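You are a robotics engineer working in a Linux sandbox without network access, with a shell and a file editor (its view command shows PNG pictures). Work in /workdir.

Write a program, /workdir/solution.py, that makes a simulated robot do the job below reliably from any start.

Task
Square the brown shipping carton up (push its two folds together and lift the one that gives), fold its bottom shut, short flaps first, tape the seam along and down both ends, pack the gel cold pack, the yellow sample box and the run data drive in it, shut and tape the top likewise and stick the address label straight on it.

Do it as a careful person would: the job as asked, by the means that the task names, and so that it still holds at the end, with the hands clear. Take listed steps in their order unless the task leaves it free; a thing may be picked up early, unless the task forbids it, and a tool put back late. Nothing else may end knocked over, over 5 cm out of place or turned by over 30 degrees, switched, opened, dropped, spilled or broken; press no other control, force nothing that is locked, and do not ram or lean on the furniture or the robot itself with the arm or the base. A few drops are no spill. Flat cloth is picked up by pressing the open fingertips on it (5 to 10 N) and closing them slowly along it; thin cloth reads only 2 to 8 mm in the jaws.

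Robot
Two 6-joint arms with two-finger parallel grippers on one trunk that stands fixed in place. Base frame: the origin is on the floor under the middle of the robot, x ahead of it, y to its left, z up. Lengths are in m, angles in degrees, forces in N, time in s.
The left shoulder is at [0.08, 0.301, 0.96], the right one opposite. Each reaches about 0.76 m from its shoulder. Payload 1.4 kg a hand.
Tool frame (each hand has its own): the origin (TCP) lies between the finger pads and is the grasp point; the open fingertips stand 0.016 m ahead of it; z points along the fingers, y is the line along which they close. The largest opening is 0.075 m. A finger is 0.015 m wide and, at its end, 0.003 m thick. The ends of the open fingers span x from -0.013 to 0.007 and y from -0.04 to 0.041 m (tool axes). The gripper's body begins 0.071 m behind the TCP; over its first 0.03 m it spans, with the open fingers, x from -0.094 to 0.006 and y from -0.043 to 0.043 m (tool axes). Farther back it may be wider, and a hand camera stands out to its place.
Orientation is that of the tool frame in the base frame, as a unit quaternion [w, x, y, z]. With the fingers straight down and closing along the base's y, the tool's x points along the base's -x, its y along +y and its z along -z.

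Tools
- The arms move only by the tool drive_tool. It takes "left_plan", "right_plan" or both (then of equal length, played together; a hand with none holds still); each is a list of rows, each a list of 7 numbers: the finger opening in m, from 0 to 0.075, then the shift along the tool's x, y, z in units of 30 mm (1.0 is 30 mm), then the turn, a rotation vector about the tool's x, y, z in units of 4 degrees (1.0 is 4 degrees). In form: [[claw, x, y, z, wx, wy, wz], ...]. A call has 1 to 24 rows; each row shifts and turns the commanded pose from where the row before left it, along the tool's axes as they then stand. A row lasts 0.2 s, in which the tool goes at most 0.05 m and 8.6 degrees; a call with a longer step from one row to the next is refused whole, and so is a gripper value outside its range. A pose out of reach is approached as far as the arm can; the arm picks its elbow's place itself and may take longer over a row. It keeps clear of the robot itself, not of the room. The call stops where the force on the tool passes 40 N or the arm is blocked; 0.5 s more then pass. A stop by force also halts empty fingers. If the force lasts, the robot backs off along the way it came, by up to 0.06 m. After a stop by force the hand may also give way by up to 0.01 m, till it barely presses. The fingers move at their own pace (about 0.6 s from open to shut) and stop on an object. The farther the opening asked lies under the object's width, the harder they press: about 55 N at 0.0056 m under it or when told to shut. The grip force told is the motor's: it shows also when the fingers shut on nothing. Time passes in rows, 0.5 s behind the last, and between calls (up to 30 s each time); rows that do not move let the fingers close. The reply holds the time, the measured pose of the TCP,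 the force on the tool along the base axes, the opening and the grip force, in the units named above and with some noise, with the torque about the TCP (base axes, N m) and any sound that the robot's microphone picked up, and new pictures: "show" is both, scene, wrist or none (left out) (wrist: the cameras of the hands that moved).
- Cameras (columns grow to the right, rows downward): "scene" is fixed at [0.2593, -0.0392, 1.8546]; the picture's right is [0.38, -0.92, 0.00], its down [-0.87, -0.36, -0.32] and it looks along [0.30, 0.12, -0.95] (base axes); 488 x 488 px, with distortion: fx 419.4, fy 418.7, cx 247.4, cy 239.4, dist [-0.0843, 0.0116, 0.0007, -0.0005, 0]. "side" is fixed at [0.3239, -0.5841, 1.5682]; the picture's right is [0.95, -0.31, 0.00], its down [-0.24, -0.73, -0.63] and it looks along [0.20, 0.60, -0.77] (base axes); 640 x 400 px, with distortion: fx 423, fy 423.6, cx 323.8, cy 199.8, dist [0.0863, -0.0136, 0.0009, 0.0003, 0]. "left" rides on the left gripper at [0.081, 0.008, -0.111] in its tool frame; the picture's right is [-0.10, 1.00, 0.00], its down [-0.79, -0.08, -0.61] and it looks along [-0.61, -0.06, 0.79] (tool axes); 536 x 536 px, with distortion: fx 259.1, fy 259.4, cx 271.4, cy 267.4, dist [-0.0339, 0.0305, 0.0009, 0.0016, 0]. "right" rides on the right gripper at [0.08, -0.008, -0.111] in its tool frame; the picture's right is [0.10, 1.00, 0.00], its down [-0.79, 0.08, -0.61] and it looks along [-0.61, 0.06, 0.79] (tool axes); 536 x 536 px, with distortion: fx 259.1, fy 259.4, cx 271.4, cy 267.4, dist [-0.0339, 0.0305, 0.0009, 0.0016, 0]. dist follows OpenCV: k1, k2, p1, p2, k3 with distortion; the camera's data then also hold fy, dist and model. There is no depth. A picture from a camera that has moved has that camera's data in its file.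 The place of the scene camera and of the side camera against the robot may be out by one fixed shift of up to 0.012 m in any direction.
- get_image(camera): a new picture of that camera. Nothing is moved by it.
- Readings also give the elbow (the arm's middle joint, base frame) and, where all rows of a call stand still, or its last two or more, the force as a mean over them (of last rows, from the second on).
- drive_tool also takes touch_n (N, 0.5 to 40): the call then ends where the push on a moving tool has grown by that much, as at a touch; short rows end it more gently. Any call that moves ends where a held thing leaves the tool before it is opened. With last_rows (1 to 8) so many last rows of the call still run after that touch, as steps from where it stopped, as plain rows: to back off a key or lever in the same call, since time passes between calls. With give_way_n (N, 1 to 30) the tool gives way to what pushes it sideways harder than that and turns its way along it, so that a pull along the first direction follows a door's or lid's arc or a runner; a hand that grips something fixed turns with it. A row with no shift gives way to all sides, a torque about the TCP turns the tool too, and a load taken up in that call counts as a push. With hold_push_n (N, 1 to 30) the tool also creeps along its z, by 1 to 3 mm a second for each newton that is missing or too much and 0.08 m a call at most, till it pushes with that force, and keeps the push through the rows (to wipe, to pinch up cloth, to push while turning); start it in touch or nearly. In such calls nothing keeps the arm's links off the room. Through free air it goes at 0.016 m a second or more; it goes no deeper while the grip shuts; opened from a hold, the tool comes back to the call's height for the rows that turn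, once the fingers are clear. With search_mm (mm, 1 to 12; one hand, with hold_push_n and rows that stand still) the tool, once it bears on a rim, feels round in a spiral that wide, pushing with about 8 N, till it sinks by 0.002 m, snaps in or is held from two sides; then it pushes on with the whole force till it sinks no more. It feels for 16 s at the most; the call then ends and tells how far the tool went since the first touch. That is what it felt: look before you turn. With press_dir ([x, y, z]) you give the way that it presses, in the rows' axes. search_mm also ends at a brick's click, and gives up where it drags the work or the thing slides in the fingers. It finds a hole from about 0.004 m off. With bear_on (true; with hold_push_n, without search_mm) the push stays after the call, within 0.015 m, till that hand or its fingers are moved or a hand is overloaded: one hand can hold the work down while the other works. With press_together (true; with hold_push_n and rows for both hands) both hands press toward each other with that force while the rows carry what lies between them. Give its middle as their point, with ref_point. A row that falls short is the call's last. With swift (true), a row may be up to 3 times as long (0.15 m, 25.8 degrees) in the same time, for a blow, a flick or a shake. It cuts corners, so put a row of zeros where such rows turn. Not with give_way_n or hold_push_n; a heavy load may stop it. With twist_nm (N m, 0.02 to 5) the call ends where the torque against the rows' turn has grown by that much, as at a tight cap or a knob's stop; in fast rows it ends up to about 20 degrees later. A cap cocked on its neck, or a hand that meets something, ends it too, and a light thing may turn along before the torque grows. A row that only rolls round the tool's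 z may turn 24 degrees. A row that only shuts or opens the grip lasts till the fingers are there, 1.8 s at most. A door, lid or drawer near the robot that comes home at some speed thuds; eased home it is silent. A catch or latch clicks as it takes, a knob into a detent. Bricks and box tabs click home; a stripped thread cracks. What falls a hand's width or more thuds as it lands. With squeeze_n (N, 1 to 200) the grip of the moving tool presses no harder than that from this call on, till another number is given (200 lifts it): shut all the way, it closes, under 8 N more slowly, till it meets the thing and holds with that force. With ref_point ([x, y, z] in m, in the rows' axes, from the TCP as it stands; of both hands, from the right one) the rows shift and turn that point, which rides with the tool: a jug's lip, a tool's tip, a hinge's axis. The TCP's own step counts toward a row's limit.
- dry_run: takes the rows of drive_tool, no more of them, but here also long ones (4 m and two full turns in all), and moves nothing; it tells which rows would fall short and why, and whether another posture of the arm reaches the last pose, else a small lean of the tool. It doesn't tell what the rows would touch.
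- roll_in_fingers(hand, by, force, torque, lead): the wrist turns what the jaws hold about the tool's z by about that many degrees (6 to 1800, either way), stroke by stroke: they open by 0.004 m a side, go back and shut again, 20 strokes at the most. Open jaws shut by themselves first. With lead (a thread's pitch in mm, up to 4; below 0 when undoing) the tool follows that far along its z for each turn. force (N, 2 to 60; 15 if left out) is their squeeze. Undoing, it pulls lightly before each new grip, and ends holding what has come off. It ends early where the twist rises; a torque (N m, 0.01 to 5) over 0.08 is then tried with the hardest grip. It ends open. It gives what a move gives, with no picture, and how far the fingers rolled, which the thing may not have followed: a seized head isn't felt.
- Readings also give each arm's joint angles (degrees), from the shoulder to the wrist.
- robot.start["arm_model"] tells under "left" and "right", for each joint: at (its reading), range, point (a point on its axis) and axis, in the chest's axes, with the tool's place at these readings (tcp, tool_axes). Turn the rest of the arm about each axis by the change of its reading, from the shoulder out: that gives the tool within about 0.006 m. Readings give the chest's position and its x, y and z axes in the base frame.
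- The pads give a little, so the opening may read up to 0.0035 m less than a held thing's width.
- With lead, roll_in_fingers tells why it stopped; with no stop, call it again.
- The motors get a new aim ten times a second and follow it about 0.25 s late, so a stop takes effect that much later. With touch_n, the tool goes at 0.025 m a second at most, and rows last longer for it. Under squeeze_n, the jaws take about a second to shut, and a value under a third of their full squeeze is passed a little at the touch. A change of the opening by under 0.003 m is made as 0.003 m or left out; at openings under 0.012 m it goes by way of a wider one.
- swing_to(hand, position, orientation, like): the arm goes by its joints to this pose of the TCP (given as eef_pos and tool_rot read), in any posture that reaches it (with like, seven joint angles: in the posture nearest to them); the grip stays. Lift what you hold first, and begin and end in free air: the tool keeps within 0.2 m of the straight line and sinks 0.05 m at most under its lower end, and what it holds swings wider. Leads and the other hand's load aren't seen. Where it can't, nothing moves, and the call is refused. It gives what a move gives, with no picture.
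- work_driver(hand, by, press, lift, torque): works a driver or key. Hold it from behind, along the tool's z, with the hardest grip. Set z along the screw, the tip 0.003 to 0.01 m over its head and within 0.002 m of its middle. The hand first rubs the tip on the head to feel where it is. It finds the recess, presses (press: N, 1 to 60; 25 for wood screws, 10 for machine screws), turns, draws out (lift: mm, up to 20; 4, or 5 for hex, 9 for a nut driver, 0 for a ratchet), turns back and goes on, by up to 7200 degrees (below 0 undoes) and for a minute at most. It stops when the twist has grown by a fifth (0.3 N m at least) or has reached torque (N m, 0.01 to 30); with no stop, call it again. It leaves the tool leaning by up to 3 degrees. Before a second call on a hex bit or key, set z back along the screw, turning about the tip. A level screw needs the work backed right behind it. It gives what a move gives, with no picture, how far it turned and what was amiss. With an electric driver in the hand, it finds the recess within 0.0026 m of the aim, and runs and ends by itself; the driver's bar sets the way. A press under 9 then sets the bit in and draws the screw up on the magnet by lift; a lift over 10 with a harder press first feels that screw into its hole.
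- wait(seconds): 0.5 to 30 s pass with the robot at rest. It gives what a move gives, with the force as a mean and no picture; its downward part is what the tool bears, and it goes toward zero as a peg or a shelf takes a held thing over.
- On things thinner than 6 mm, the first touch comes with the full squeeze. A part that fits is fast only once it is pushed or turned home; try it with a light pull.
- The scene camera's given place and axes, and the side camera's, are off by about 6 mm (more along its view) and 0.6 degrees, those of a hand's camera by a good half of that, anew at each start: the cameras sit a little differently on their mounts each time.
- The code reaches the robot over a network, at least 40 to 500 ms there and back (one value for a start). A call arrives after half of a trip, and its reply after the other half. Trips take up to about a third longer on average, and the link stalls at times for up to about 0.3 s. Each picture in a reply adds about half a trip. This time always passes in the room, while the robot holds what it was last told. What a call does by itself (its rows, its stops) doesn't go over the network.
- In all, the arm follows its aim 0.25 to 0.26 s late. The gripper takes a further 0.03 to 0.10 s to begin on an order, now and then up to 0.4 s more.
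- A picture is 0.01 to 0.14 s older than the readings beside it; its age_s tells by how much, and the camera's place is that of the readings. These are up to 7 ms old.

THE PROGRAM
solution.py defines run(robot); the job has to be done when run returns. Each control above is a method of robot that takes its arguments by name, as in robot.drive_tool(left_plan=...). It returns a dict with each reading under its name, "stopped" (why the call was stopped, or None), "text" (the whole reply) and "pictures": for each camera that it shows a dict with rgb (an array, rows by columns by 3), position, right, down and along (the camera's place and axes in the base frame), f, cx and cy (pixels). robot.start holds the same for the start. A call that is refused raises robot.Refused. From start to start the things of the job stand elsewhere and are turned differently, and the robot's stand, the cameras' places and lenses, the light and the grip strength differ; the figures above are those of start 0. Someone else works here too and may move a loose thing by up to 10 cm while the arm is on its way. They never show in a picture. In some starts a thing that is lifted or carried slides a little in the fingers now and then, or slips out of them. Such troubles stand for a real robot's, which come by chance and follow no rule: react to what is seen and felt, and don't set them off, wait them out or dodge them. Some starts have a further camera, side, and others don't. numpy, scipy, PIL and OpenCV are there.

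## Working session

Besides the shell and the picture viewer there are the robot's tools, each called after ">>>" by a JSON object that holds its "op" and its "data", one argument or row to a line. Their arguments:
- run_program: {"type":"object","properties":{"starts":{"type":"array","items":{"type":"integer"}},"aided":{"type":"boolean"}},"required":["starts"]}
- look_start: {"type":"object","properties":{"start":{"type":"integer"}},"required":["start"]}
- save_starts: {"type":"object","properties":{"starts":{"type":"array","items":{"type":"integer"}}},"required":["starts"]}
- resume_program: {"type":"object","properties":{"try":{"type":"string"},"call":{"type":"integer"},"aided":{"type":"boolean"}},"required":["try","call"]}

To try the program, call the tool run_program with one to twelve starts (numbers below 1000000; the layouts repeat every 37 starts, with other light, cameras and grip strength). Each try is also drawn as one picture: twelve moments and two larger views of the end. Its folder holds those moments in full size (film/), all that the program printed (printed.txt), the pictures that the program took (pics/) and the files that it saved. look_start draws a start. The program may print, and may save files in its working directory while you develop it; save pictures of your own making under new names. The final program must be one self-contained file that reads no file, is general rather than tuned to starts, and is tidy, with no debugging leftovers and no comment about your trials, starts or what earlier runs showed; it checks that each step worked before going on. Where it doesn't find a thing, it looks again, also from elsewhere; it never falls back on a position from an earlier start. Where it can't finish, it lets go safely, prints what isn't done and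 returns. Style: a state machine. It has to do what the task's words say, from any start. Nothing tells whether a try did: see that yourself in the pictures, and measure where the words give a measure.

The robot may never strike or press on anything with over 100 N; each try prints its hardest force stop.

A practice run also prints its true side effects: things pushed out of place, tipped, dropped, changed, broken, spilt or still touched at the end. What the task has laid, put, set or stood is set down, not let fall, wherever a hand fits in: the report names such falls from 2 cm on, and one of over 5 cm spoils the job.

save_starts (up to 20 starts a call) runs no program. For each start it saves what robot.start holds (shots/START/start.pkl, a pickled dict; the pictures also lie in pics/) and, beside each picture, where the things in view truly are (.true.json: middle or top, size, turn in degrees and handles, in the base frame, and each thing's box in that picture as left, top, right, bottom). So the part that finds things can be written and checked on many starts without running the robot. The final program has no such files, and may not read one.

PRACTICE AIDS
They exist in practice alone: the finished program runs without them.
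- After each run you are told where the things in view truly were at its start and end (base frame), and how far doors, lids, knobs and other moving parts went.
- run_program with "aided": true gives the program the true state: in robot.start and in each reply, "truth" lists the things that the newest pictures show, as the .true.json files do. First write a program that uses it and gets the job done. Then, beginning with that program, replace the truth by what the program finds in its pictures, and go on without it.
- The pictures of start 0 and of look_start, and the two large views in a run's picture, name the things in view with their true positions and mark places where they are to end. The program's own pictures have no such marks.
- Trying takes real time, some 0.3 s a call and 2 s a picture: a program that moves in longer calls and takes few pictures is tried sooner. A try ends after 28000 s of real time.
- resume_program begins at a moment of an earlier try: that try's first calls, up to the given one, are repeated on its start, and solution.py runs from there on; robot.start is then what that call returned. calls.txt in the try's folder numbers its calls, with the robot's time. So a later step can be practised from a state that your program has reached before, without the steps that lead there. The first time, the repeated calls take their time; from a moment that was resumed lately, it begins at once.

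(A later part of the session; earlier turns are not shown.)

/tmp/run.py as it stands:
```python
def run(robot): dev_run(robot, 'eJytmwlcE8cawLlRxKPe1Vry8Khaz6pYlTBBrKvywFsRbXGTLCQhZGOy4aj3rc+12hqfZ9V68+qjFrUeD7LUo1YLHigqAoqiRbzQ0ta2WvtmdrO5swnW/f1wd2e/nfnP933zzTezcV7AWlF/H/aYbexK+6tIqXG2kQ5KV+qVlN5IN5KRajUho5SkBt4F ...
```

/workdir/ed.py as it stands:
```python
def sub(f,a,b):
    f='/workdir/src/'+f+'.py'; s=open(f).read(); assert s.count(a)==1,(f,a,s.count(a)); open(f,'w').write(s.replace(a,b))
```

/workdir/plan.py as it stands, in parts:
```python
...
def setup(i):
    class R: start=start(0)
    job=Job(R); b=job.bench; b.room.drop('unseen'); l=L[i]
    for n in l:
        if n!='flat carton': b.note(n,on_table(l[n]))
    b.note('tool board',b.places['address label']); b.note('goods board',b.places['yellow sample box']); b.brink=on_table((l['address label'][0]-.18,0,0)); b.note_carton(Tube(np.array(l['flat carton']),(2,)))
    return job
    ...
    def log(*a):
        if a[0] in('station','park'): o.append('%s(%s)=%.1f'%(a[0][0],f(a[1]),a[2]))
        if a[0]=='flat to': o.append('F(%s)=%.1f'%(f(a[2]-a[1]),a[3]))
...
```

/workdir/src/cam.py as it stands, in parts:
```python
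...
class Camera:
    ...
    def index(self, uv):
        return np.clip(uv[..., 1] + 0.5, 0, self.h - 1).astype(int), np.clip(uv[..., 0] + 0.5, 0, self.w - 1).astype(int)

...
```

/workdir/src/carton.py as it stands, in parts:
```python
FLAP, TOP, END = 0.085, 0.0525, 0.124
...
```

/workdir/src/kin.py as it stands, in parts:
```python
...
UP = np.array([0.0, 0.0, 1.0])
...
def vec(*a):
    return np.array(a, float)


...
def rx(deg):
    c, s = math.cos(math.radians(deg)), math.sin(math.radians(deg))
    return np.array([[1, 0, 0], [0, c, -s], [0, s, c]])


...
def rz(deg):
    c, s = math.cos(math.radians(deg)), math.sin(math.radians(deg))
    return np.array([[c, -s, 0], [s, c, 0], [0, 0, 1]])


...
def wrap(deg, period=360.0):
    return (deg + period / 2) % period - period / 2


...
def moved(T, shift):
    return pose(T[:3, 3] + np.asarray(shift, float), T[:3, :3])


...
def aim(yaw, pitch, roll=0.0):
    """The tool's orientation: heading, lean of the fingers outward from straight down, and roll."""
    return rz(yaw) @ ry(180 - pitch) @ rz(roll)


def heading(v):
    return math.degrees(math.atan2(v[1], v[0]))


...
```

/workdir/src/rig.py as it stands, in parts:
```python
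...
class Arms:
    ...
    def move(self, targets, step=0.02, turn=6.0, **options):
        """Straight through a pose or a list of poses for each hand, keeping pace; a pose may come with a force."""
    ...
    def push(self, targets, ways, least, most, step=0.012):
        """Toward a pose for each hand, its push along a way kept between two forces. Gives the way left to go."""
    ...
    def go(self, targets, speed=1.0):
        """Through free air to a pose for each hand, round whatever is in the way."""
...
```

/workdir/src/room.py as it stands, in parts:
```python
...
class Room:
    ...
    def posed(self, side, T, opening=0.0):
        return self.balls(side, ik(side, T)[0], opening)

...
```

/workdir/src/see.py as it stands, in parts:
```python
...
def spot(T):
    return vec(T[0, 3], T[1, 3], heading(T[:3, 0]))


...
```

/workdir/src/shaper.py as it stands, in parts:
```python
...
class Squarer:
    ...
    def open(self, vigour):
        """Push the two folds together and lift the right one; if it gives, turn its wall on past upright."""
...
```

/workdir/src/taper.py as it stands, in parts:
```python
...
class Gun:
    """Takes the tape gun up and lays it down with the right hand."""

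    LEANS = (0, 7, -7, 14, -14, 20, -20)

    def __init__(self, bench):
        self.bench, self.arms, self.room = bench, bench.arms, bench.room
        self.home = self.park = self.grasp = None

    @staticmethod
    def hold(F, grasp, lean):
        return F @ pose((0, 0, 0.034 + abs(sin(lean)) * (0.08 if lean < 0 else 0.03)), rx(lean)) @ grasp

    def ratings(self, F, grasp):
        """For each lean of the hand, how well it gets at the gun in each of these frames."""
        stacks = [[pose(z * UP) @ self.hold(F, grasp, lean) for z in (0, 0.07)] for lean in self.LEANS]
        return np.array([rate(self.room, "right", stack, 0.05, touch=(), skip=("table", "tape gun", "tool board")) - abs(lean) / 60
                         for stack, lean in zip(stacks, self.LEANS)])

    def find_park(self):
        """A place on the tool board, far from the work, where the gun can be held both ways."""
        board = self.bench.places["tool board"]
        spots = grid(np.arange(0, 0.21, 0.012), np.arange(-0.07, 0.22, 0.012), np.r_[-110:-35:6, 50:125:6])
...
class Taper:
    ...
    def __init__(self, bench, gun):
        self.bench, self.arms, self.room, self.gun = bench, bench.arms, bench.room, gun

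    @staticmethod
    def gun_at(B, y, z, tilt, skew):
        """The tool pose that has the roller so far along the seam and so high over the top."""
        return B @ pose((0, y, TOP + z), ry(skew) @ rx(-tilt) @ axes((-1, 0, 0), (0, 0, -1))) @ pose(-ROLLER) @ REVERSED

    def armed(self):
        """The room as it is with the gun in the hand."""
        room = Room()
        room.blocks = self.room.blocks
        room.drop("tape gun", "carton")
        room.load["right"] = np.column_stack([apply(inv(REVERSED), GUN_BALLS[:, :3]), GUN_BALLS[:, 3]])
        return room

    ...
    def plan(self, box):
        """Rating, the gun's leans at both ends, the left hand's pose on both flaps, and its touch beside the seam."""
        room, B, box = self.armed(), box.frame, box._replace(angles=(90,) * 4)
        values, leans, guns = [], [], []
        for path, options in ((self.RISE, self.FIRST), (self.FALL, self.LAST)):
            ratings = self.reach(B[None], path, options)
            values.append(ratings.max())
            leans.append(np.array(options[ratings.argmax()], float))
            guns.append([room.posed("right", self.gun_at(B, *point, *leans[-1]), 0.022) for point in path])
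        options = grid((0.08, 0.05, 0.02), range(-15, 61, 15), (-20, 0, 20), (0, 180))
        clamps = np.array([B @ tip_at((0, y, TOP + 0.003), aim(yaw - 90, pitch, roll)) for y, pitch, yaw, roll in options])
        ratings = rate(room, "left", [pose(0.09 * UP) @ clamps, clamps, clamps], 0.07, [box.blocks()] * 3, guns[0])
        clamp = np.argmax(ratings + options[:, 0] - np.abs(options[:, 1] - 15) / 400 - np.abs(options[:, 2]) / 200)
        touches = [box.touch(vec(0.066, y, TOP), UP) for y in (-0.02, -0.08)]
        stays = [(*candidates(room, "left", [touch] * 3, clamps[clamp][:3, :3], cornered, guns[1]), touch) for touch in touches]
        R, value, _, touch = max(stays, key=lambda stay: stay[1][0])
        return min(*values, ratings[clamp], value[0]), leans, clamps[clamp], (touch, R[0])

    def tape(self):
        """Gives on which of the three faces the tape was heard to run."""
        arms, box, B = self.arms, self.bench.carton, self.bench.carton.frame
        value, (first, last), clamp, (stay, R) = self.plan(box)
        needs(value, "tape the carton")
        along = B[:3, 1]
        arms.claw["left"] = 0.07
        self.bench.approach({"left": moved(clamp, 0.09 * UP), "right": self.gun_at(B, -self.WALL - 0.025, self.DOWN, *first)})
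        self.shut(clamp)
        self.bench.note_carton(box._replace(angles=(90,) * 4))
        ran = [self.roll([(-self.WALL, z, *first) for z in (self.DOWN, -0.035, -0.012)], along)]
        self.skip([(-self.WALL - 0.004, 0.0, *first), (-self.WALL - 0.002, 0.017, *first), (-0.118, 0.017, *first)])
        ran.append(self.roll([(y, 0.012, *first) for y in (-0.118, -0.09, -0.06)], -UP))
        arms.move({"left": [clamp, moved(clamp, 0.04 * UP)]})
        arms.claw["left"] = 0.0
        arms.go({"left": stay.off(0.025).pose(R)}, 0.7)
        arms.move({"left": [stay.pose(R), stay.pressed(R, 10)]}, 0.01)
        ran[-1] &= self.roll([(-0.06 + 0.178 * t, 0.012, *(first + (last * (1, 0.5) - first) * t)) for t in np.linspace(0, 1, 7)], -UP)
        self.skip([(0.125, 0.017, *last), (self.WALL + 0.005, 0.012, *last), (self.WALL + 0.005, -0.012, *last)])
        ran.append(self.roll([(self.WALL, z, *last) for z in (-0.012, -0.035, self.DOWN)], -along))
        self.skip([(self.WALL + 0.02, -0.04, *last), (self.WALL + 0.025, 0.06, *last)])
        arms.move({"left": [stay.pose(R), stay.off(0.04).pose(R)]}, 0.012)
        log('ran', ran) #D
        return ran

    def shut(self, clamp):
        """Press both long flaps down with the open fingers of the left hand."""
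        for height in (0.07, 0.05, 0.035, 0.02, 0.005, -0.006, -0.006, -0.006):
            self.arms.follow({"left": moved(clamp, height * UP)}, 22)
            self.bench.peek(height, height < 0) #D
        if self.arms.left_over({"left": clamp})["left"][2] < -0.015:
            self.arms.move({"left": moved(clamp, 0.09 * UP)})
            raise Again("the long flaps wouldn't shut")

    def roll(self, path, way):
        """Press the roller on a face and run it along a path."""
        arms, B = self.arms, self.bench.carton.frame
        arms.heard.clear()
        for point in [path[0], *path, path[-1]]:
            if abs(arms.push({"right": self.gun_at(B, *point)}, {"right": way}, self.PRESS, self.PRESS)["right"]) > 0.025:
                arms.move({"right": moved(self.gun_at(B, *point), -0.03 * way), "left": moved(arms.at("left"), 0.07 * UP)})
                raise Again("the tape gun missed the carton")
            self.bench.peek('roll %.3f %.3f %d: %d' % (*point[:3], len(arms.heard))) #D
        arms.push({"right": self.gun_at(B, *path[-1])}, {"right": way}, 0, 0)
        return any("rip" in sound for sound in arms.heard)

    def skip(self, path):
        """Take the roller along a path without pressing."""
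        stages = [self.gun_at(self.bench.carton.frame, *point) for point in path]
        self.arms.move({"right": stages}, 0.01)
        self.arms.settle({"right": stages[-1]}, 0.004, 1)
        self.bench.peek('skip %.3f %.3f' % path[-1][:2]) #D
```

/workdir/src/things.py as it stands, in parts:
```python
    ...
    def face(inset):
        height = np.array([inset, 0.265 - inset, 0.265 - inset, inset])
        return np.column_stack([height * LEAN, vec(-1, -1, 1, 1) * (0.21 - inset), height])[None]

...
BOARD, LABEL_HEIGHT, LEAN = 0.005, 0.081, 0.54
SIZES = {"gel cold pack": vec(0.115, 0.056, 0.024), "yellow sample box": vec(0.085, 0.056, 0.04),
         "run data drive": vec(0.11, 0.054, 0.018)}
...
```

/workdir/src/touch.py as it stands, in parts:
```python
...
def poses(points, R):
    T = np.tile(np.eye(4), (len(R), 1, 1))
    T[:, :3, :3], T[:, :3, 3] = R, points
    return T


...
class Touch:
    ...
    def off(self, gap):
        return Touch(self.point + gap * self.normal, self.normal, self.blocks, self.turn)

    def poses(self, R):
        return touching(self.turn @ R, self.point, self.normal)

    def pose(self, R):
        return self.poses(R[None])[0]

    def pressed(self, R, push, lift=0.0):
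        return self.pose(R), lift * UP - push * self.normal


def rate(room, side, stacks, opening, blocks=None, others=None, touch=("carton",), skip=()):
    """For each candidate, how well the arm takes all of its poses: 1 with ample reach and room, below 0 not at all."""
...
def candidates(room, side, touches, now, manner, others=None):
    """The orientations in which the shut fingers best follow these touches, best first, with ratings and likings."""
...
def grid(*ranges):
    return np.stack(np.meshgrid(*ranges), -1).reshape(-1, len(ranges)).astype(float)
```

```bash
cd /workdir && python3 - <<'E'
from ed import sub
sub('taper','''        touches = [box.touch(vec(0.066, y, TOP), UP) for y in (-0.02, -0.08)]
        stays = [(*candidates(room, "left", [touch] * 3, clamps[clamp][:3, :3], cornered, guns[1]), touch) for touch in touches]
        R, value, _, touch = max(stays, key=lambda stay: stay[1][0])
        return min(*values, ratings[clamp], value[0]), leans, clamps[clamp], (touch, R[0])
''','''        stay = box.touch(vec(0.066, 0.015, TOP), UP)
        passing = [room.posed("right", self.gun_at(B, *point), 0.022) for point in self.seam(*leans)[:5:2]]
        R, value, _ = candidates(room, "left", [stay] * 6, clamps[clamp][:3, :3], cornered, guns[1] + passing)
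        return min(*values, ratings[clamp], value[0]), leans, clamps[clamp], (stay, R[0])
''')
sub('taper','''    def armed(self):''','''    @staticmethod
    def seam(first, last):
        """The roller's way over most of the top, while the gun swings from its first lean to its last."""
        return [(-0.06 + 0.178 * t, 0.012, *(first + (last * (1, 0.5) - first) * t)) for t in np.linspace(0, 1, 7)]

    def armed(self):''')
s=open('src/taper.py').read()
a=s.index('        ran = [self.roll'); b=s.index('    def shut(')
s=s[:a]+'''        self.roll("right end", [(-self.WALL, z, *first) for z in (self.DOWN, -0.035, -0.012)], along)
        self.skip([(-self.WALL - 0.004, 0.0, *first), (-self.WALL - 0.002, 0.017, *first), (-0.118, 0.017, *first)])
        self.roll("seam", [(y, 0.012, *first) for y in (-0.118, -0.09, -0.06)], -UP)
        arms.move({"left": [clamp, moved(clamp, 0.04 * UP)]})
        arms.claw["left"] = 0.0
        arms.go({"left": stay.off(0.025).pose(R)}, 0.7)
        arms.move({"left": [stay.pose(R), stay.pressed(R, 8)]}, 0.01)
        self.roll("seam", self.seam(first, last), -UP)
        self.skip([(0.125, 0.017, *last), (self.WALL + 0.005, 0.012, *last), (self.WALL + 0.005, -0.012, *last)])
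        arms.move({"left": (stay.pose(R), 2.5 * along - 17 * UP)}, 0.01)
        self.roll("left end", [(self.WALL, z, *last) for z in (-0.012, -0.035, self.DOWN)], -along)
        self.skip([(self.WALL + 0.02, -0.04, *last), (self.WALL + 0.025, 0.06, *last)])
        arms.move({"left": [stay.pose(R), stay.off(0.04).pose(R)]}, 0.012)
        log('rips', dict(self.rips)) #D

    def taped(self, slack):
        """Whether the tape was heard to run off the roll all along each face."""
        return all(self.rips[face] >= max(1, steps - slack) for face, steps in (("right end", 2), ("seam", 7), ("left end", 2)))

'''+s[b:]
s=s.replace('''        """Gives on which of the three faces the tape was heard to run."""\n''','')
s=s.replace('def roll(self, path, way):','def roll(self, face, path, way):')
s=s.replace('''        arms.heard.clear()
        for point in [path[0], *path, path[-1]]:
            if abs(arms.push({"right": self.gun_at(B, *point)}, {"right": way}, self.PRESS, self.PRESS)["right"]) > 0.025:
''','''        for point in [path[0], *path, path[-1]]:
            arms.heard.clear()
            astray = arms.push({"right": self.gun_at(B, *point)}, {"right": way}, self.PRESS, self.PRESS)["right"]
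            self.rips[face] += any("rip" in sound for sound in arms.heard)
            if abs(astray) > 0.025:
''')
s=s.replace('''        return any("rip" in sound for sound in arms.heard)\n''','')
s=s.replace('''bench, bench.arms, bench.room, gun
''','''bench, bench.arms, bench.room, gun
        self.rips = Counter()
''')
open('src/taper.py','w').write(s)
E
cat > /tmp/k1.py <<'E'
exec(open('/workdir/plan.py').read().split('def one')[0])
for i in range(37):
  job=setup(i); b=job.bench; o=[]
  for n,size in SIZES.items():
    F=b.places[n]; O=grid(range(-60,61,10),(0,5,-5,10,-10,15,-15),(0,180),(0,10,-10))
    R=np.array([F[:3,:3]@rz(y)@rx(t)@aim(0,p,r) for p,t,r,y in O]); P=np.tile(F[:3,3]+(BOARD+size[2]/2+.012)*UP,(len(R),1))
    v=rate(b.room,'left',[poses(P,R),poses(P+.05*UP,R)],.075,touch=tuple(SIZES)+('goods','table'),skip=(n,'carton'))
    j=np.argmax(np.minimum(v,.4)*3-np.abs(O[:,0])/80-np.abs(O[:,1])/20-np.abs(O[:,3])/20)
    d=F[:3,3]-(.06,.3,0)
    if v[j]<.39 or abs(O[j,0])>10 or O[j,1]: o.append('%s r%.2f a%d %s %.1f'%(n[:3],np.hypot(*d[:2]),wrap(spot(F)[2]-heading(d),180),O[j].astype(int).tolist(),v[j]))
  if o: print(i,*o,sep=' | ')
E
python3 /tmp/k1.py
```

```text
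0 | gel r0.59 a0 [30, 0, 0, 0] 0.8 | yel r0.61 a-13 [40, 0, 0, 0] 1.0 | run r0.65 a-24 [50, 0, 0, 0] 0.7
2 | run r0.54 a-27 [20, 0, 0, 0] 1.0
5 | yel r0.53 a49 [-20, 0, 180, 0] 0.9 | run r0.60 a51 [-50, 0, 180, 0] 0.7
11 | gel r0.57 a-82 [0, -15, 180, 0] 0.5
15 | gel r0.52 a-12 [-20, 0, 180, 0] 1.0
16 | gel r0.53 a-45 [-20, 0, 180, 0] 1.0
20 | gel r0.61 a-75 [-30, -15, 180, 10] 0.3
21 | gel r0.61 a88 [40, -15, 0, -10] -0.6
26 | gel r0.53 a-87 [0, -5, 0, 0] 0.9
27 | gel r0.57 a-19 [-30, 0, 180, 0] 1.0 | yel r0.53 a-15 [-20, 0, 180, 0] 1.0
31 | gel r0.53 a-40 [-20, 0, 180, 0] 1.0
```

```bash
cd /workdir && cat src/see.py | sed -n 1,100p; grep -n "left the tool\|leaves the tool" -r runs/*/log.txt runs/*/printed.txt | head -3 | cut -c1-260
```

```text
def on_table(x):
    return pose((x[0], x[1], TABLE), rz(x[2]))


def frames(spots):
    return poses(spots * (1, 1, 0) + TABLE * UP, spins(2, spots[:, 2]))


def spot(T):
    return vec(T[0, 3], T[1, 3], heading(T[:3, 0]))


def showing(views, colour, points):
    """For each point, how much of a colour the pictures show there, and how many of them show the point."""
    total = count = 0
    for view in views:
        uv, seen = view.project(points)
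        total, count = total + seen * view.like(colour)[view.index(uv)], count + seen
    return (total + 0.1) / (count + 0.3), count


def search(views, marks, centre, span, grain):
    """The spot on the table within a span round a centre where a thing's marks best meet their colours."""
    random, grain = np.random.default_rng(0), vec(grain[0], *grain)
    X = centre + span * random.uniform(-1, 1, (int(np.prod(2 * np.asarray(span) / grain + 1)) + 100, 3))
    for shrink in (0.7, 0.5, 0.3, 0.15, 0.07, 0):
        R, places = spins(2, X[:, 2]).transpose(0, 2, 1), X[:, None] * (1, 1, 0) + TABLE * UP
        shares = [showing(views, colour, points @ R + places)[0].mean(1) for colour, points in marks]
        score = np.exp(np.log(shares).mean(0))
        best = X[np.argsort(-score)[:30]]
        X = np.vstack([best, np.repeat(best, 12, 0) + random.normal(0, shrink, (360, 3)) * np.minimum(grain, span)])
    return best[0], score.max()


def outline(polygons, count=8):
    """Samples along the sides of polygons: for each the point, one a little along and one a little inside."""
    sides = (np.roll(polygons, -1, 1) - polygons)[:, :, None]
    count = max(1, 4 * count // polygons.shape[1])
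    p = polygons[:, :, None] + sides * ((np.arange(count) + 0.5) / count)[:, None]
    return np.stack([p, p + 0.01 * sides, p + 0.01 * (polygons.mean(1)[:, None, None] - p)], 3).reshape(-1, 3, 3)


def find_edges(view, T, colour, polygons, reach):
    """Where a colour ends near the silhouette of polygons: which samples, their pixels, normals and weights."""
    uv, seen = view.project(outline(polygons), T)
    normal = (uv[:, 1] - uv[:, 0])[:, ::-1] * (1, -1)
    normal *= -np.sign(((uv[:, 2] - uv[:, 0]) * normal).sum(1, keepdims=True))
    normal /= np.linalg.norm(normal, axis=1, keepdims=True) + 1e-9
    which = np.flatnonzero(seen[:, 0] & ~view.cover(polygons, T)[view.index(uv[:, 0] + 2.2 * normal)])
    uv, normal, t = uv[which, 0], normal[which], np.arange(-reach - 3, reach + 4)
    if not len(which):
        return which, uv, normal, np.zeros(0)
    grid = (uv[:, None] + normal[:, None] * t[:, None]).astype(np.float32)
    strip = cv2.remap(view.rgb, grid[..., 0], grid[..., 1], cv2.INTER_LINEAR, borderMode=cv2.BORDER_REPLICATE)
    like, slope = likeness(strip, colour), np.linalg.norm(np.gradient(strip.astype(float), axis=1), axis=2)
    contrast = np.maximum((like[:, :-6] + like[:, 1:-5]) / 2 - np.minimum(like[:, 5:-1], like[:, 6:]), 0)
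    score = contrast * slope[:, 3:-3] * np.exp(-0.7 * (t[3:-3] / reach) ** 2) * view.clear[view.index(grid[:, 6:])]
    rows, best = np.arange(len(uv)), score.argmax(1)
    before, peak, after = (slope[rows, best + k] for k in (2, 3, 4))
    shift = best - reach + np.clip((after - before) / (2 * np.maximum(2 * peak - before - after, 1e-3)), -1, 1)
    weight = (contrast[rows, best] > 0.25) * np.clip(score[rows, best] / 8 - 0.2, 0, 1)
    return which, uv + normal * shift[:, None], normal, weight


def fit_edges(scene, x, spread, reaches):
    """Bend unknowns, each within about its spread, till silhouettes lie on the pictures' edges.

    scene(x) lists (view, its pose, colour, polygons). Gives the unknowns, the doubt left in each, and the share of
    the visible silhouettes that lies on an edge.
    """
    middle, spread = np.array(x, float), np.asarray(spread, float)
    x = middle.copy()

    def misses(x):
        return np.concatenate([((view.project(outline(polygons)[which, 0], T)[0] - pixels) * normal).sum(1)
                               for (view, T, _, polygons), (which, pixels, normal, _) in zip(scene(x), found)])

    for reach in reaches:
        found = [find_edges(*entry, reach) for entry in scene(x)]
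        weight, miss = np.concatenate([edges[3] for edges in found]), misses(x)
        J = np.column_stack([misses(x + d) - miss for d in np.diag(spread * 1e-3)]) * 1e3
        step, scale = np.zeros(len(x)), max(1.0, reach / 5)
        for _ in range(6):
            w = weight / (scale ** 2 + (miss + J @ step) ** 2) / 3
            step = np.linalg.solve(J.T * w @ J + np.eye(len(x)), (middle - x) / spread - J.T * w @ miss)
        x, miss = x + step * spread, miss + J @ step
    doubt = np.sqrt(np.diag(np.linalg.inv(J.T * w @ J + np.eye(len(x))))) * spread
    return x, doubt, ((weight > 0) & (np.abs(miss) < 2.5)).sum() / max(len(miss), 1)


def find(views, thing, centre, span):
    """The frame on the table of a thing that lies within a span round a spot, or None."""
    x, score = search(views, thing.marks, centre, span, thing.grain)
    x, doubt, share = fit_edges(lambda x: [(view, view.T, colour, apply(on_table(x), polygons))
                                           for view in views for colour, polygons in thing.parts],
                                x, (0.01, 0.01, 6), (9, 8, 5, 4, 3))
    find.last = x, score, doubt, share #D
    return on_table(x) if score > thing.least and share > 0.3 else None
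runs/041_start3/log.txt:5:  >>#384 ['stopped in row 3 (right hand): the held thing left the tool; the commanded pose is now the measured one']
```

```bash
cd /workdir && cat src/order && wc -l src/*.py && cat src/job.py src/things.py src/bench.py
```

```text
kin.py cam.py room.py rig.py touch.py see.py things.py carton.py eyes.py bench.py shaper.py taper.py job.py
   126 src/bench.py
    86 src/cam.py
    89 src/carton.py
    72 src/dev.py
    89 src/eyes.py
    92 src/job.py
   191 src/kin.py
   239 src/rig.py
   110 src/room.py
   115 src/see.py
   354 src/shaper.py
   200 src/taper.py
    92 src/things.py
   116 src/touch.py
    29 src/x1.py
  2000 total


class Job:
    """The state machine: each state does one step, checks it, and names the next state."""

    def __init__(self, robot):
        self.bench = bench = Bench(robot)
        self.arms, self.mover, self.folder, self.gun = bench.arms, Mover(bench), Folder(bench), Gun(bench)
        self.squarer, self.taper = Squarer(bench), Taper(bench, self.gun)
        self.visits = Counter()

    def survey(self):
        self.bench.survey()
        return "square"

    def square(self):
        angle = self.bench.carton.angles[0]
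        if angle < 30:
            self.squarer.make_room()
            self.squarer.open(min(1.3, 0.9 + 0.1 * self.visits["square"]))
        elif angle < 84:
            self.squarer.bend()
        else:
            return "stand_up"
        return "square"

    def stand_up(self):
        lying = self.bench.carton
        goal, _ = self.mover.station(lambda x: min(self.folder.plan(Inverted(x, (0,) * 4), SHORT)[0], self.mover.plan_tip(x)[0]),
                                     range(-10, 41, 5))
        self.mover.tip(goal)
        return "short_flaps" if self.bench.see_carton(Inverted(goal, (0,) * 4), lying).HEIGHT else "square"

    def short_flaps(self):
        box = self.bench.carton
        self.mover.bring(lambda x: self.folder.plan(box._replace(spot=x), SHORT)[0], range(-10, 41, 5))
        ends = vec(158 if box.LEGS else 120, 158)
        reached = self.folder.fold(SHORT, ends)
        self.bench.see_carton()
        return "long_flaps" if (reached > ends - 8 - 5 * self.visits["short_flaps"]).all() else "short_flaps"

    def long_flaps(self):
        box = self.bench.carton
        self.mover.bring(lambda x: min(self.taper.plan(box._replace(spot=x))[0], self.folder.plan(box._replace(spot=x), LONG)[0]),
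                         range(42, 82, 3), self.taper.limits)
        if min(self.bench.carton.angles[::2]) > 36:
            return "turn_gun"
        self.folder.fold(LONG, vec(90, 90))
        return "long_flaps" if max(self.bench.see_carton().angles[::2]) > 15 else "short_flaps"

    def turn_gun(self):
        if self.gun.park is None:
            self.gun.find_park()
        if self.gun.ratings(self.bench.places["tape gun"][None], REVERSED).max() < 0:
            self.gun.take(NATURAL)
            self.gun.lay(self.gun.park)
        return "take_gun"

    def take_gun(self):
        self.gun.take(REVERSED)
        return "tape"

    def tape(self):
        self.taper.tape()
        return "park_gun"

    def park_gun(self):
        self.gun.lay(self.gun.park)
        return "turn_over" if self.bench.see_carton().LEGS else "done"

    def turn_over(self):
        box, grips = self.bench.carton, both(lambda side: on_wall(SHORT[side], -0.033, -SIGN[side] * 0.007))
        land = Upright.HEIGHT - Inverted.HEIGHT + 2 * 0.033
        self.mover.bring(lambda x: self.mover.plan(grips, x, 0.08, land, box._replace(spot=x))[0], range(10, 46, 5))
        goal, _ = self.mover.station(lambda x: min(self.folder.plan(Upright(x, (0,) * 4), SHORT)[0], self.mover.plan(grips, x, 0.08, land)[0]),
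                                     range(-10, 41, 5))
        self.mover.convey(grips, goal, 6.5, 0.08, land)
        self.bench.note_carton(Upright(goal, (0,) * 4))
        self.bench.see_carton()
        return "done"

    def step(self, state):
        self.visits[state] += 1
        if self.visits[state] > 8:
            raise GiveUp("the step %s didn't succeed" % state)
        try:
            return getattr(self, state)()
        except Again as reason:
            log('!! again', str(reason)) #D
            if self.bench.carton is not None:
                self.bench.see_carton()
            return state


# What a thing looks like in its frame on the table: points with their colours, polygons whose silhouette is the
# border of a colour, how finely (m, degrees) it has to be searched for, and the least score that counts as found.
Thing = namedtuple("Thing", "marks parts grain least")


def rectangle(x0, x1, y0, y1, z):
    return np.array([[(x0, y0, z), (x1, y0, z), (x1, y1, z), (x0, y1, z)]])


def plate(length, width, z):
    return rectangle(-length / 2, length / 2, -width / 2, width / 2, z)


def disc(x, y, z, radius):
    return np.array([[(x + radius * cos(a), y + radius * sin(a), z) for a in range(0, 360, 18)]])


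def prism(top, foot):
    """The upright faces under a polygon."""
    a, b = top[0], np.roll(top[0], -1, 0)
    return np.stack([a, b, b * (1, 1, 0) + foot * UP, a * (1, 1, 0) + foot * UP], 1)


def solid(top, foot):
    return np.concatenate([top, prism(top, foot)])


def around(polygons, count=4):
    return outline(polygons, count)[:, 0]


def flat_carton():
    """The frame is that of the front wall, which lies underneath; the left wall and the back wall lie on top."""
    panels = np.concatenate([rectangle(-0.051, 0.051, -0.291, -0.05, 0), rectangle(-0.051, 0.051, -0.05, 0.121, 0),
                             rectangle(-0.1372, 0.1372, -0.2876, -0.0527, 0), rectangle(-0.1335, 0.1335, -0.0472, 0.1173, 0)])
    panels[..., 2] = 0.0137 - 0.035 * np.maximum(panels[..., 1] + 0.05, 0)
    marks = [("lit card", around(rectangle(-0.12, 0.12, -0.275, 0.105, 0.012), 8)),
             ("lit card", around(rectangle(-0.06, 0.06, -0.2, 0.03, 0.012))),
             ("plain", around(rectangle(-0.16, 0.16, -0.31, 0.14, 0.005), 8))]
    return Thing(marks, [("lit card", panels)], (0.03, 12), 0.6)


def labelled_block(colour, length, width, height):
    top = BOARD + height
    marks = [(colour, around(plate(length - 0.014, width - 0.01, top))), ("white", around(plate(0.62 * length, 0.028, top), 3)),
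             ("grey", around(plate(length + 0.04, width + 0.025, BOARD), 3))]
    parts = [("white", plate(0.71 * length, 0.0375, top + 0.001)), (colour, solid(plate(length - 0.004, width - 0.002, top), BOARD))]
    return Thing(marks, parts, (0.012, 20), 0.5)


def tape_gun():
    """The frame lies under the middle of the handle, with x toward the nose."""
    hub, handle = disc(0.13, 0.027, 0.0595, 0.0375), rectangle(-0.059, 0.069, -0.01, 0.01, 0.0505)
    marks = [("blue", around(disc(0.13, 0.027, 0.059, 0.027))), ("orange", around(disc(0.13, 0.027, 0.058, 0.046))),
             ("blue", around(rectangle(-0.05, 0.06, -0.004, 0.004, 0.05)))]
    return Thing(marks, [("blue", hub), ("blue", solid(handle, 0.019))], (0.015, 12), 0.42)


def label_on_feeder():
    marks = [("white", around(rectangle(0.012, 0.05, -0.032, 0.032, LABEL_HEIGHT))),
             ("white", around(plate(0.107, 0.069, LABEL_HEIGHT))),
             ("blue", around(rectangle(-0.009, 0.001, -0.028, 0.028, LABEL_HEIGHT))),
             ("dark", around(rectangle(-0.015, 0.07, -0.048, 0.048, LABEL_HEIGHT))[:12])]
    return Thing(marks, [("white", plate(0.114, 0.076, LABEL_HEIGHT))], (0.01, 15), 0.45)


def leaflet():
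    """The frame lies at the middle of the foot of the printed face, which leans back along x."""
    def face(inset):
        height = np.array([inset, 0.265 - inset, 0.265 - inset, inset])
        return np.column_stack([height * LEAN, vec(-1, -1, 1, 1) * (0.21 - inset), height])[None]

    marks = [("paper", around(face(0.008), 6)), ("dark", around(rectangle(-0.02, -0.008, -0.23, 0.23, 0), 6))]
    return Thing(marks, [("paper", face(0))], (0.015, 6), 0.5)


BOARD, LABEL_HEIGHT, LEAN = 0.005, 0.081, 0.54
SIZES = {"gel cold pack": vec(0.115, 0.056, 0.024), "yellow sample box": vec(0.085, 0.056, 0.04),
         "run data drive": vec(0.11, 0.054, 0.018)}
THINGS = {name: labelled_block(colour, *SIZES[name]) for name, colour in zip(SIZES, ("blue", "yellow", "dark"))}
THINGS.update({"flat carton": flat_carton(), "tape gun": tape_gun(), "address label": label_on_feeder(), "leaflet": leaflet()})

# Blocks (middle, size) that fill each thing, in its frame.
BULK = {name: [((0, 0, BOARD + size[2] / 2), size)] for name, size in SIZES.items()}
BULK["tool board"] = [((0.055, 0.075, 0), (0.34, 0.29, 2 * BOARD))]
BULK["goods board"] = [((0, 0, 0), (0.18, 0.28, 2 * BOARD))]
BULK["tape gun"] = [((0.005, 0, 0.034), (0.13, 0.024, 0.035)), ((0.13, 0.027, 0.034), (0.1, 0.1, 0.058)),
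                    ((0.21, -0.02, 0.034), (0.08, 0.05, 0.058))]
BULK["address label"] = [((0.026, 0, 0.042), (0.12, 0.12, 0.078)), ((0, 0, LABEL_HEIGHT), (0.114, 0.076, 0.002))]
BULK["leaflet"] = [((0.1 + 0.012 * i, 0, 0.022 + 0.044 * i), (0.19 - 0.024 * i, 0.42, 0.044)) for i in range(6)]


class Bench:
    """The arms, the cameras and what is known of the things on the table."""

    def __init__(self, robot):
        FAULTS.update(both(lambda side: np.zeros(12)))
        self.room = Room()
        self.arms = Arms(robot, self.room)
        self.eyes = Eyes(self.arms)
        self.places, self.carton, self.brink, self.doubted = {}, None, None, False
        self.room.put("table", pose((0.7, 0, TABLE - 0.05)), (1.1, 2, 0.1))
        self.room.put("unseen low", pose((0.7, 0, TABLE)), (1, 2, 0.2))
        self.room.put("unseen far", pose((1.1, 0, TABLE)), (1, 2, 0.56))

    def note(self, name, F):
        self.places[name] = F
        self.room.swap(name, [(F @ pose(middle), size) for middle, size in BULK[name]])

    def note_carton(self, carton):
        self.carton = carton
        self.room.swap("carton", carton.blocks())

    def floor_room(self, spots, footprint, overhang, skip=()):
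        """For each spot, how far the points of a footprint keep from other things and from hanging too far over."""
        points = footprint @ spins(2, spots[:, 2]).transpose(0, 2, 1) + frames(spots)[:, None, :3, 3]
        inside = apply(inv(self.brink), points)[..., 0] + overhang
        return np.minimum(self.room.distance(points, ("table", "carton") + skip), inside).min(1)

    def stand_aside(self, *sides):
        self.arms.go({side: pose((0.2, 0.52 * SIGN[side], 1.02), aim(60 * SIGN[side], 10)) for side in sides})

    def look_at(self, point, sides, distance, swerve=0.0, dip=60.0):
        targets, balls = {}, both(self.arms.balls)
        for side in sides:
            other = balls[other_side(side)] if targets or len(sides) == 1 else None
            targets[side] = self.eyes.lookout(side, point, distance, -swerve * SIGN[side], dip, other)
            balls[side] = self.room.posed(side, targets[side], 0.075)
        self.arms.go(targets)
        return self.eyes.look(*sides)

    def calibrate(self):
        """Find the flat carton and measure the arms and cameras against it."""
        for swerve in (10, 30, -10):
            views = self.look_at(vec(0.45, 0.05, TABLE), SIDES, 0.45, swerve)
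            self.stand_aside(*SIDES)
            before = self.eyes.overview()
            sightings = (find(some, THINGS["flat carton"], vec(0.45, 0.1, 0), vec(0.25, 0.3, 70))
                         for some in (before, views[:1], views[1:]))
            carton = next((F for F in sightings if F is not None), None)
            if carton is None:
                continue
            for side in SIDES:
                views += self.eyes.tour(side, apply(carton, (0, -0.085, 0.01)), 6)
                self.stand_aside(side)
            after = self.eyes.overview()
            again = find(after, THINGS["flat carton"], spot(carton), vec(0.12, 0.12, 30))
            log('carton', spot(carton), again is not None and spot(again)) #D
            if (again is None or np.abs(again - carton)[:2, 3].max() < 0.006) and self.eyes.calibrate(views + after, carton):
                self.note_carton(find_carton(views + after, Tube(spot(carton), (2,)))[0])
                return views + after
        raise GiveUp("the flat carton wasn't seen well enough")

    def survey(self):
        views = self.calibrate()
        self.brink, fixed = find_brink(views), views[-len(self.eyes.fixed):]
        log('brink', spot(self.brink), *find_brink.last) #D
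        areas = [(["leaflet"], SIDES, vec(0.7, 0.1, 0), vec(0.2, 0.3, 35)),
                 (list(SIZES), ["left"], vec(0.45, 0.5, 0), vec(0.3, 0.3, 90)),
                 (["tape gun", "address label"], ["right"], vec(0.42, -0.36, 0), vec(0.27, 0.3, 50))]
        for names, sides, centre, span in areas:
            for swerve, dip in ((10, 70), (35, 60), (-25, 60)):
                near = self.look_at(vec(*centre[:2], TABLE), sides, 0.48, swerve, dip)
                for name in names:
                    F = find(fixed + near, THINGS[name], centre, span)
                    self.told(name, F) #D
                    if F is not None:
                        self.note(name, F)
                names = [name for name in names if name not in self.places]
                if not names:
                    break
            else:
                raise GiveUp("the %s wasn't found" % names[0])
        self.note("tool board", self.places["address label"])
        self.note("goods board", self.places["yellow sample box"])
        self.room.drop("unseen")

    def sight(self, name, side):
        """Look at a thing from near by, with the hand that is to take it; farther round if it isn't there."""
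        centre = spot(self.places[name])
        for swerve, dip, distance, span in ((0, 75, 0.3, (0.02, 0.02, 15)), (0, 75, 0.45, (0.13, 0.13, 180)),
                                            (35, 60, 0.48, (0.2, 0.2, 180)), (-35, 60, 0.48, (0.2, 0.2, 180))):
            views = self.look_at(self.places[name][:3, 3], [side], distance, swerve, dip) + self.eyes.overview()
            for some in (views, views[:1]):
                F = find(some, THINGS[name], centre, vec(*span))
                self.told(name, F) #D
                if F is not None:
                    self.note(name, F)
                    return F
        raise GiveUp("the %s wasn't found again" % name)

    def see_carton(self, *guesses):
        """Look at the carton with all cameras and note which of the guesses it is, and where."""
        guesses, views = guesses or [self.carton], []
        for swerve, dip in ((25, 45), (0, 60), (45, 35)):
            free = [side for side in SIDES if not len(self.room.load[side])]
            views += self.look_at(guesses[0].polygons().mean((0, 1)), free, 0.47, swerve, dip) + self.eyes.overview()
            for span in (None, vec(0.13, 0.13, 50)):
                carton, share = max((find_carton(views, guess, span) for guess in guesses), key=lambda found: found[1])
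                carton, share = find_carton(views, carton)
                self.told_carton(carton, share) #D
                if share > (0.65 if span is None else 0.5):
                    self.note_carton(carton)
                    return carton
        raise GiveUp("the carton wasn't recognised")

    def approach(self, targets, name="carton"):
        """Go to poses close to a thing, and make sure that it is still there. A doubt is raised only once in a row."""
        self.arms.go(targets)
        marks, F = (card_marks(self.carton), on_table(self.carton.spot)) if name == "carton" else (THINGS[name].marks, self.places[name])
        views = self.eyes.overview(*targets)
        here, best = (search(views, marks, spot(F), span, (0.02, 15))[1] for span in (np.zeros(3), vec(0.11, 0.11, 30)))
        log('glance', name, 'p%d' % DEV['pic'], here, best) #D
        self.doubted = best > 1.1 * here and not self.doubted
        if self.doubted:
            raise Again("the %s has been moved" % name)
```

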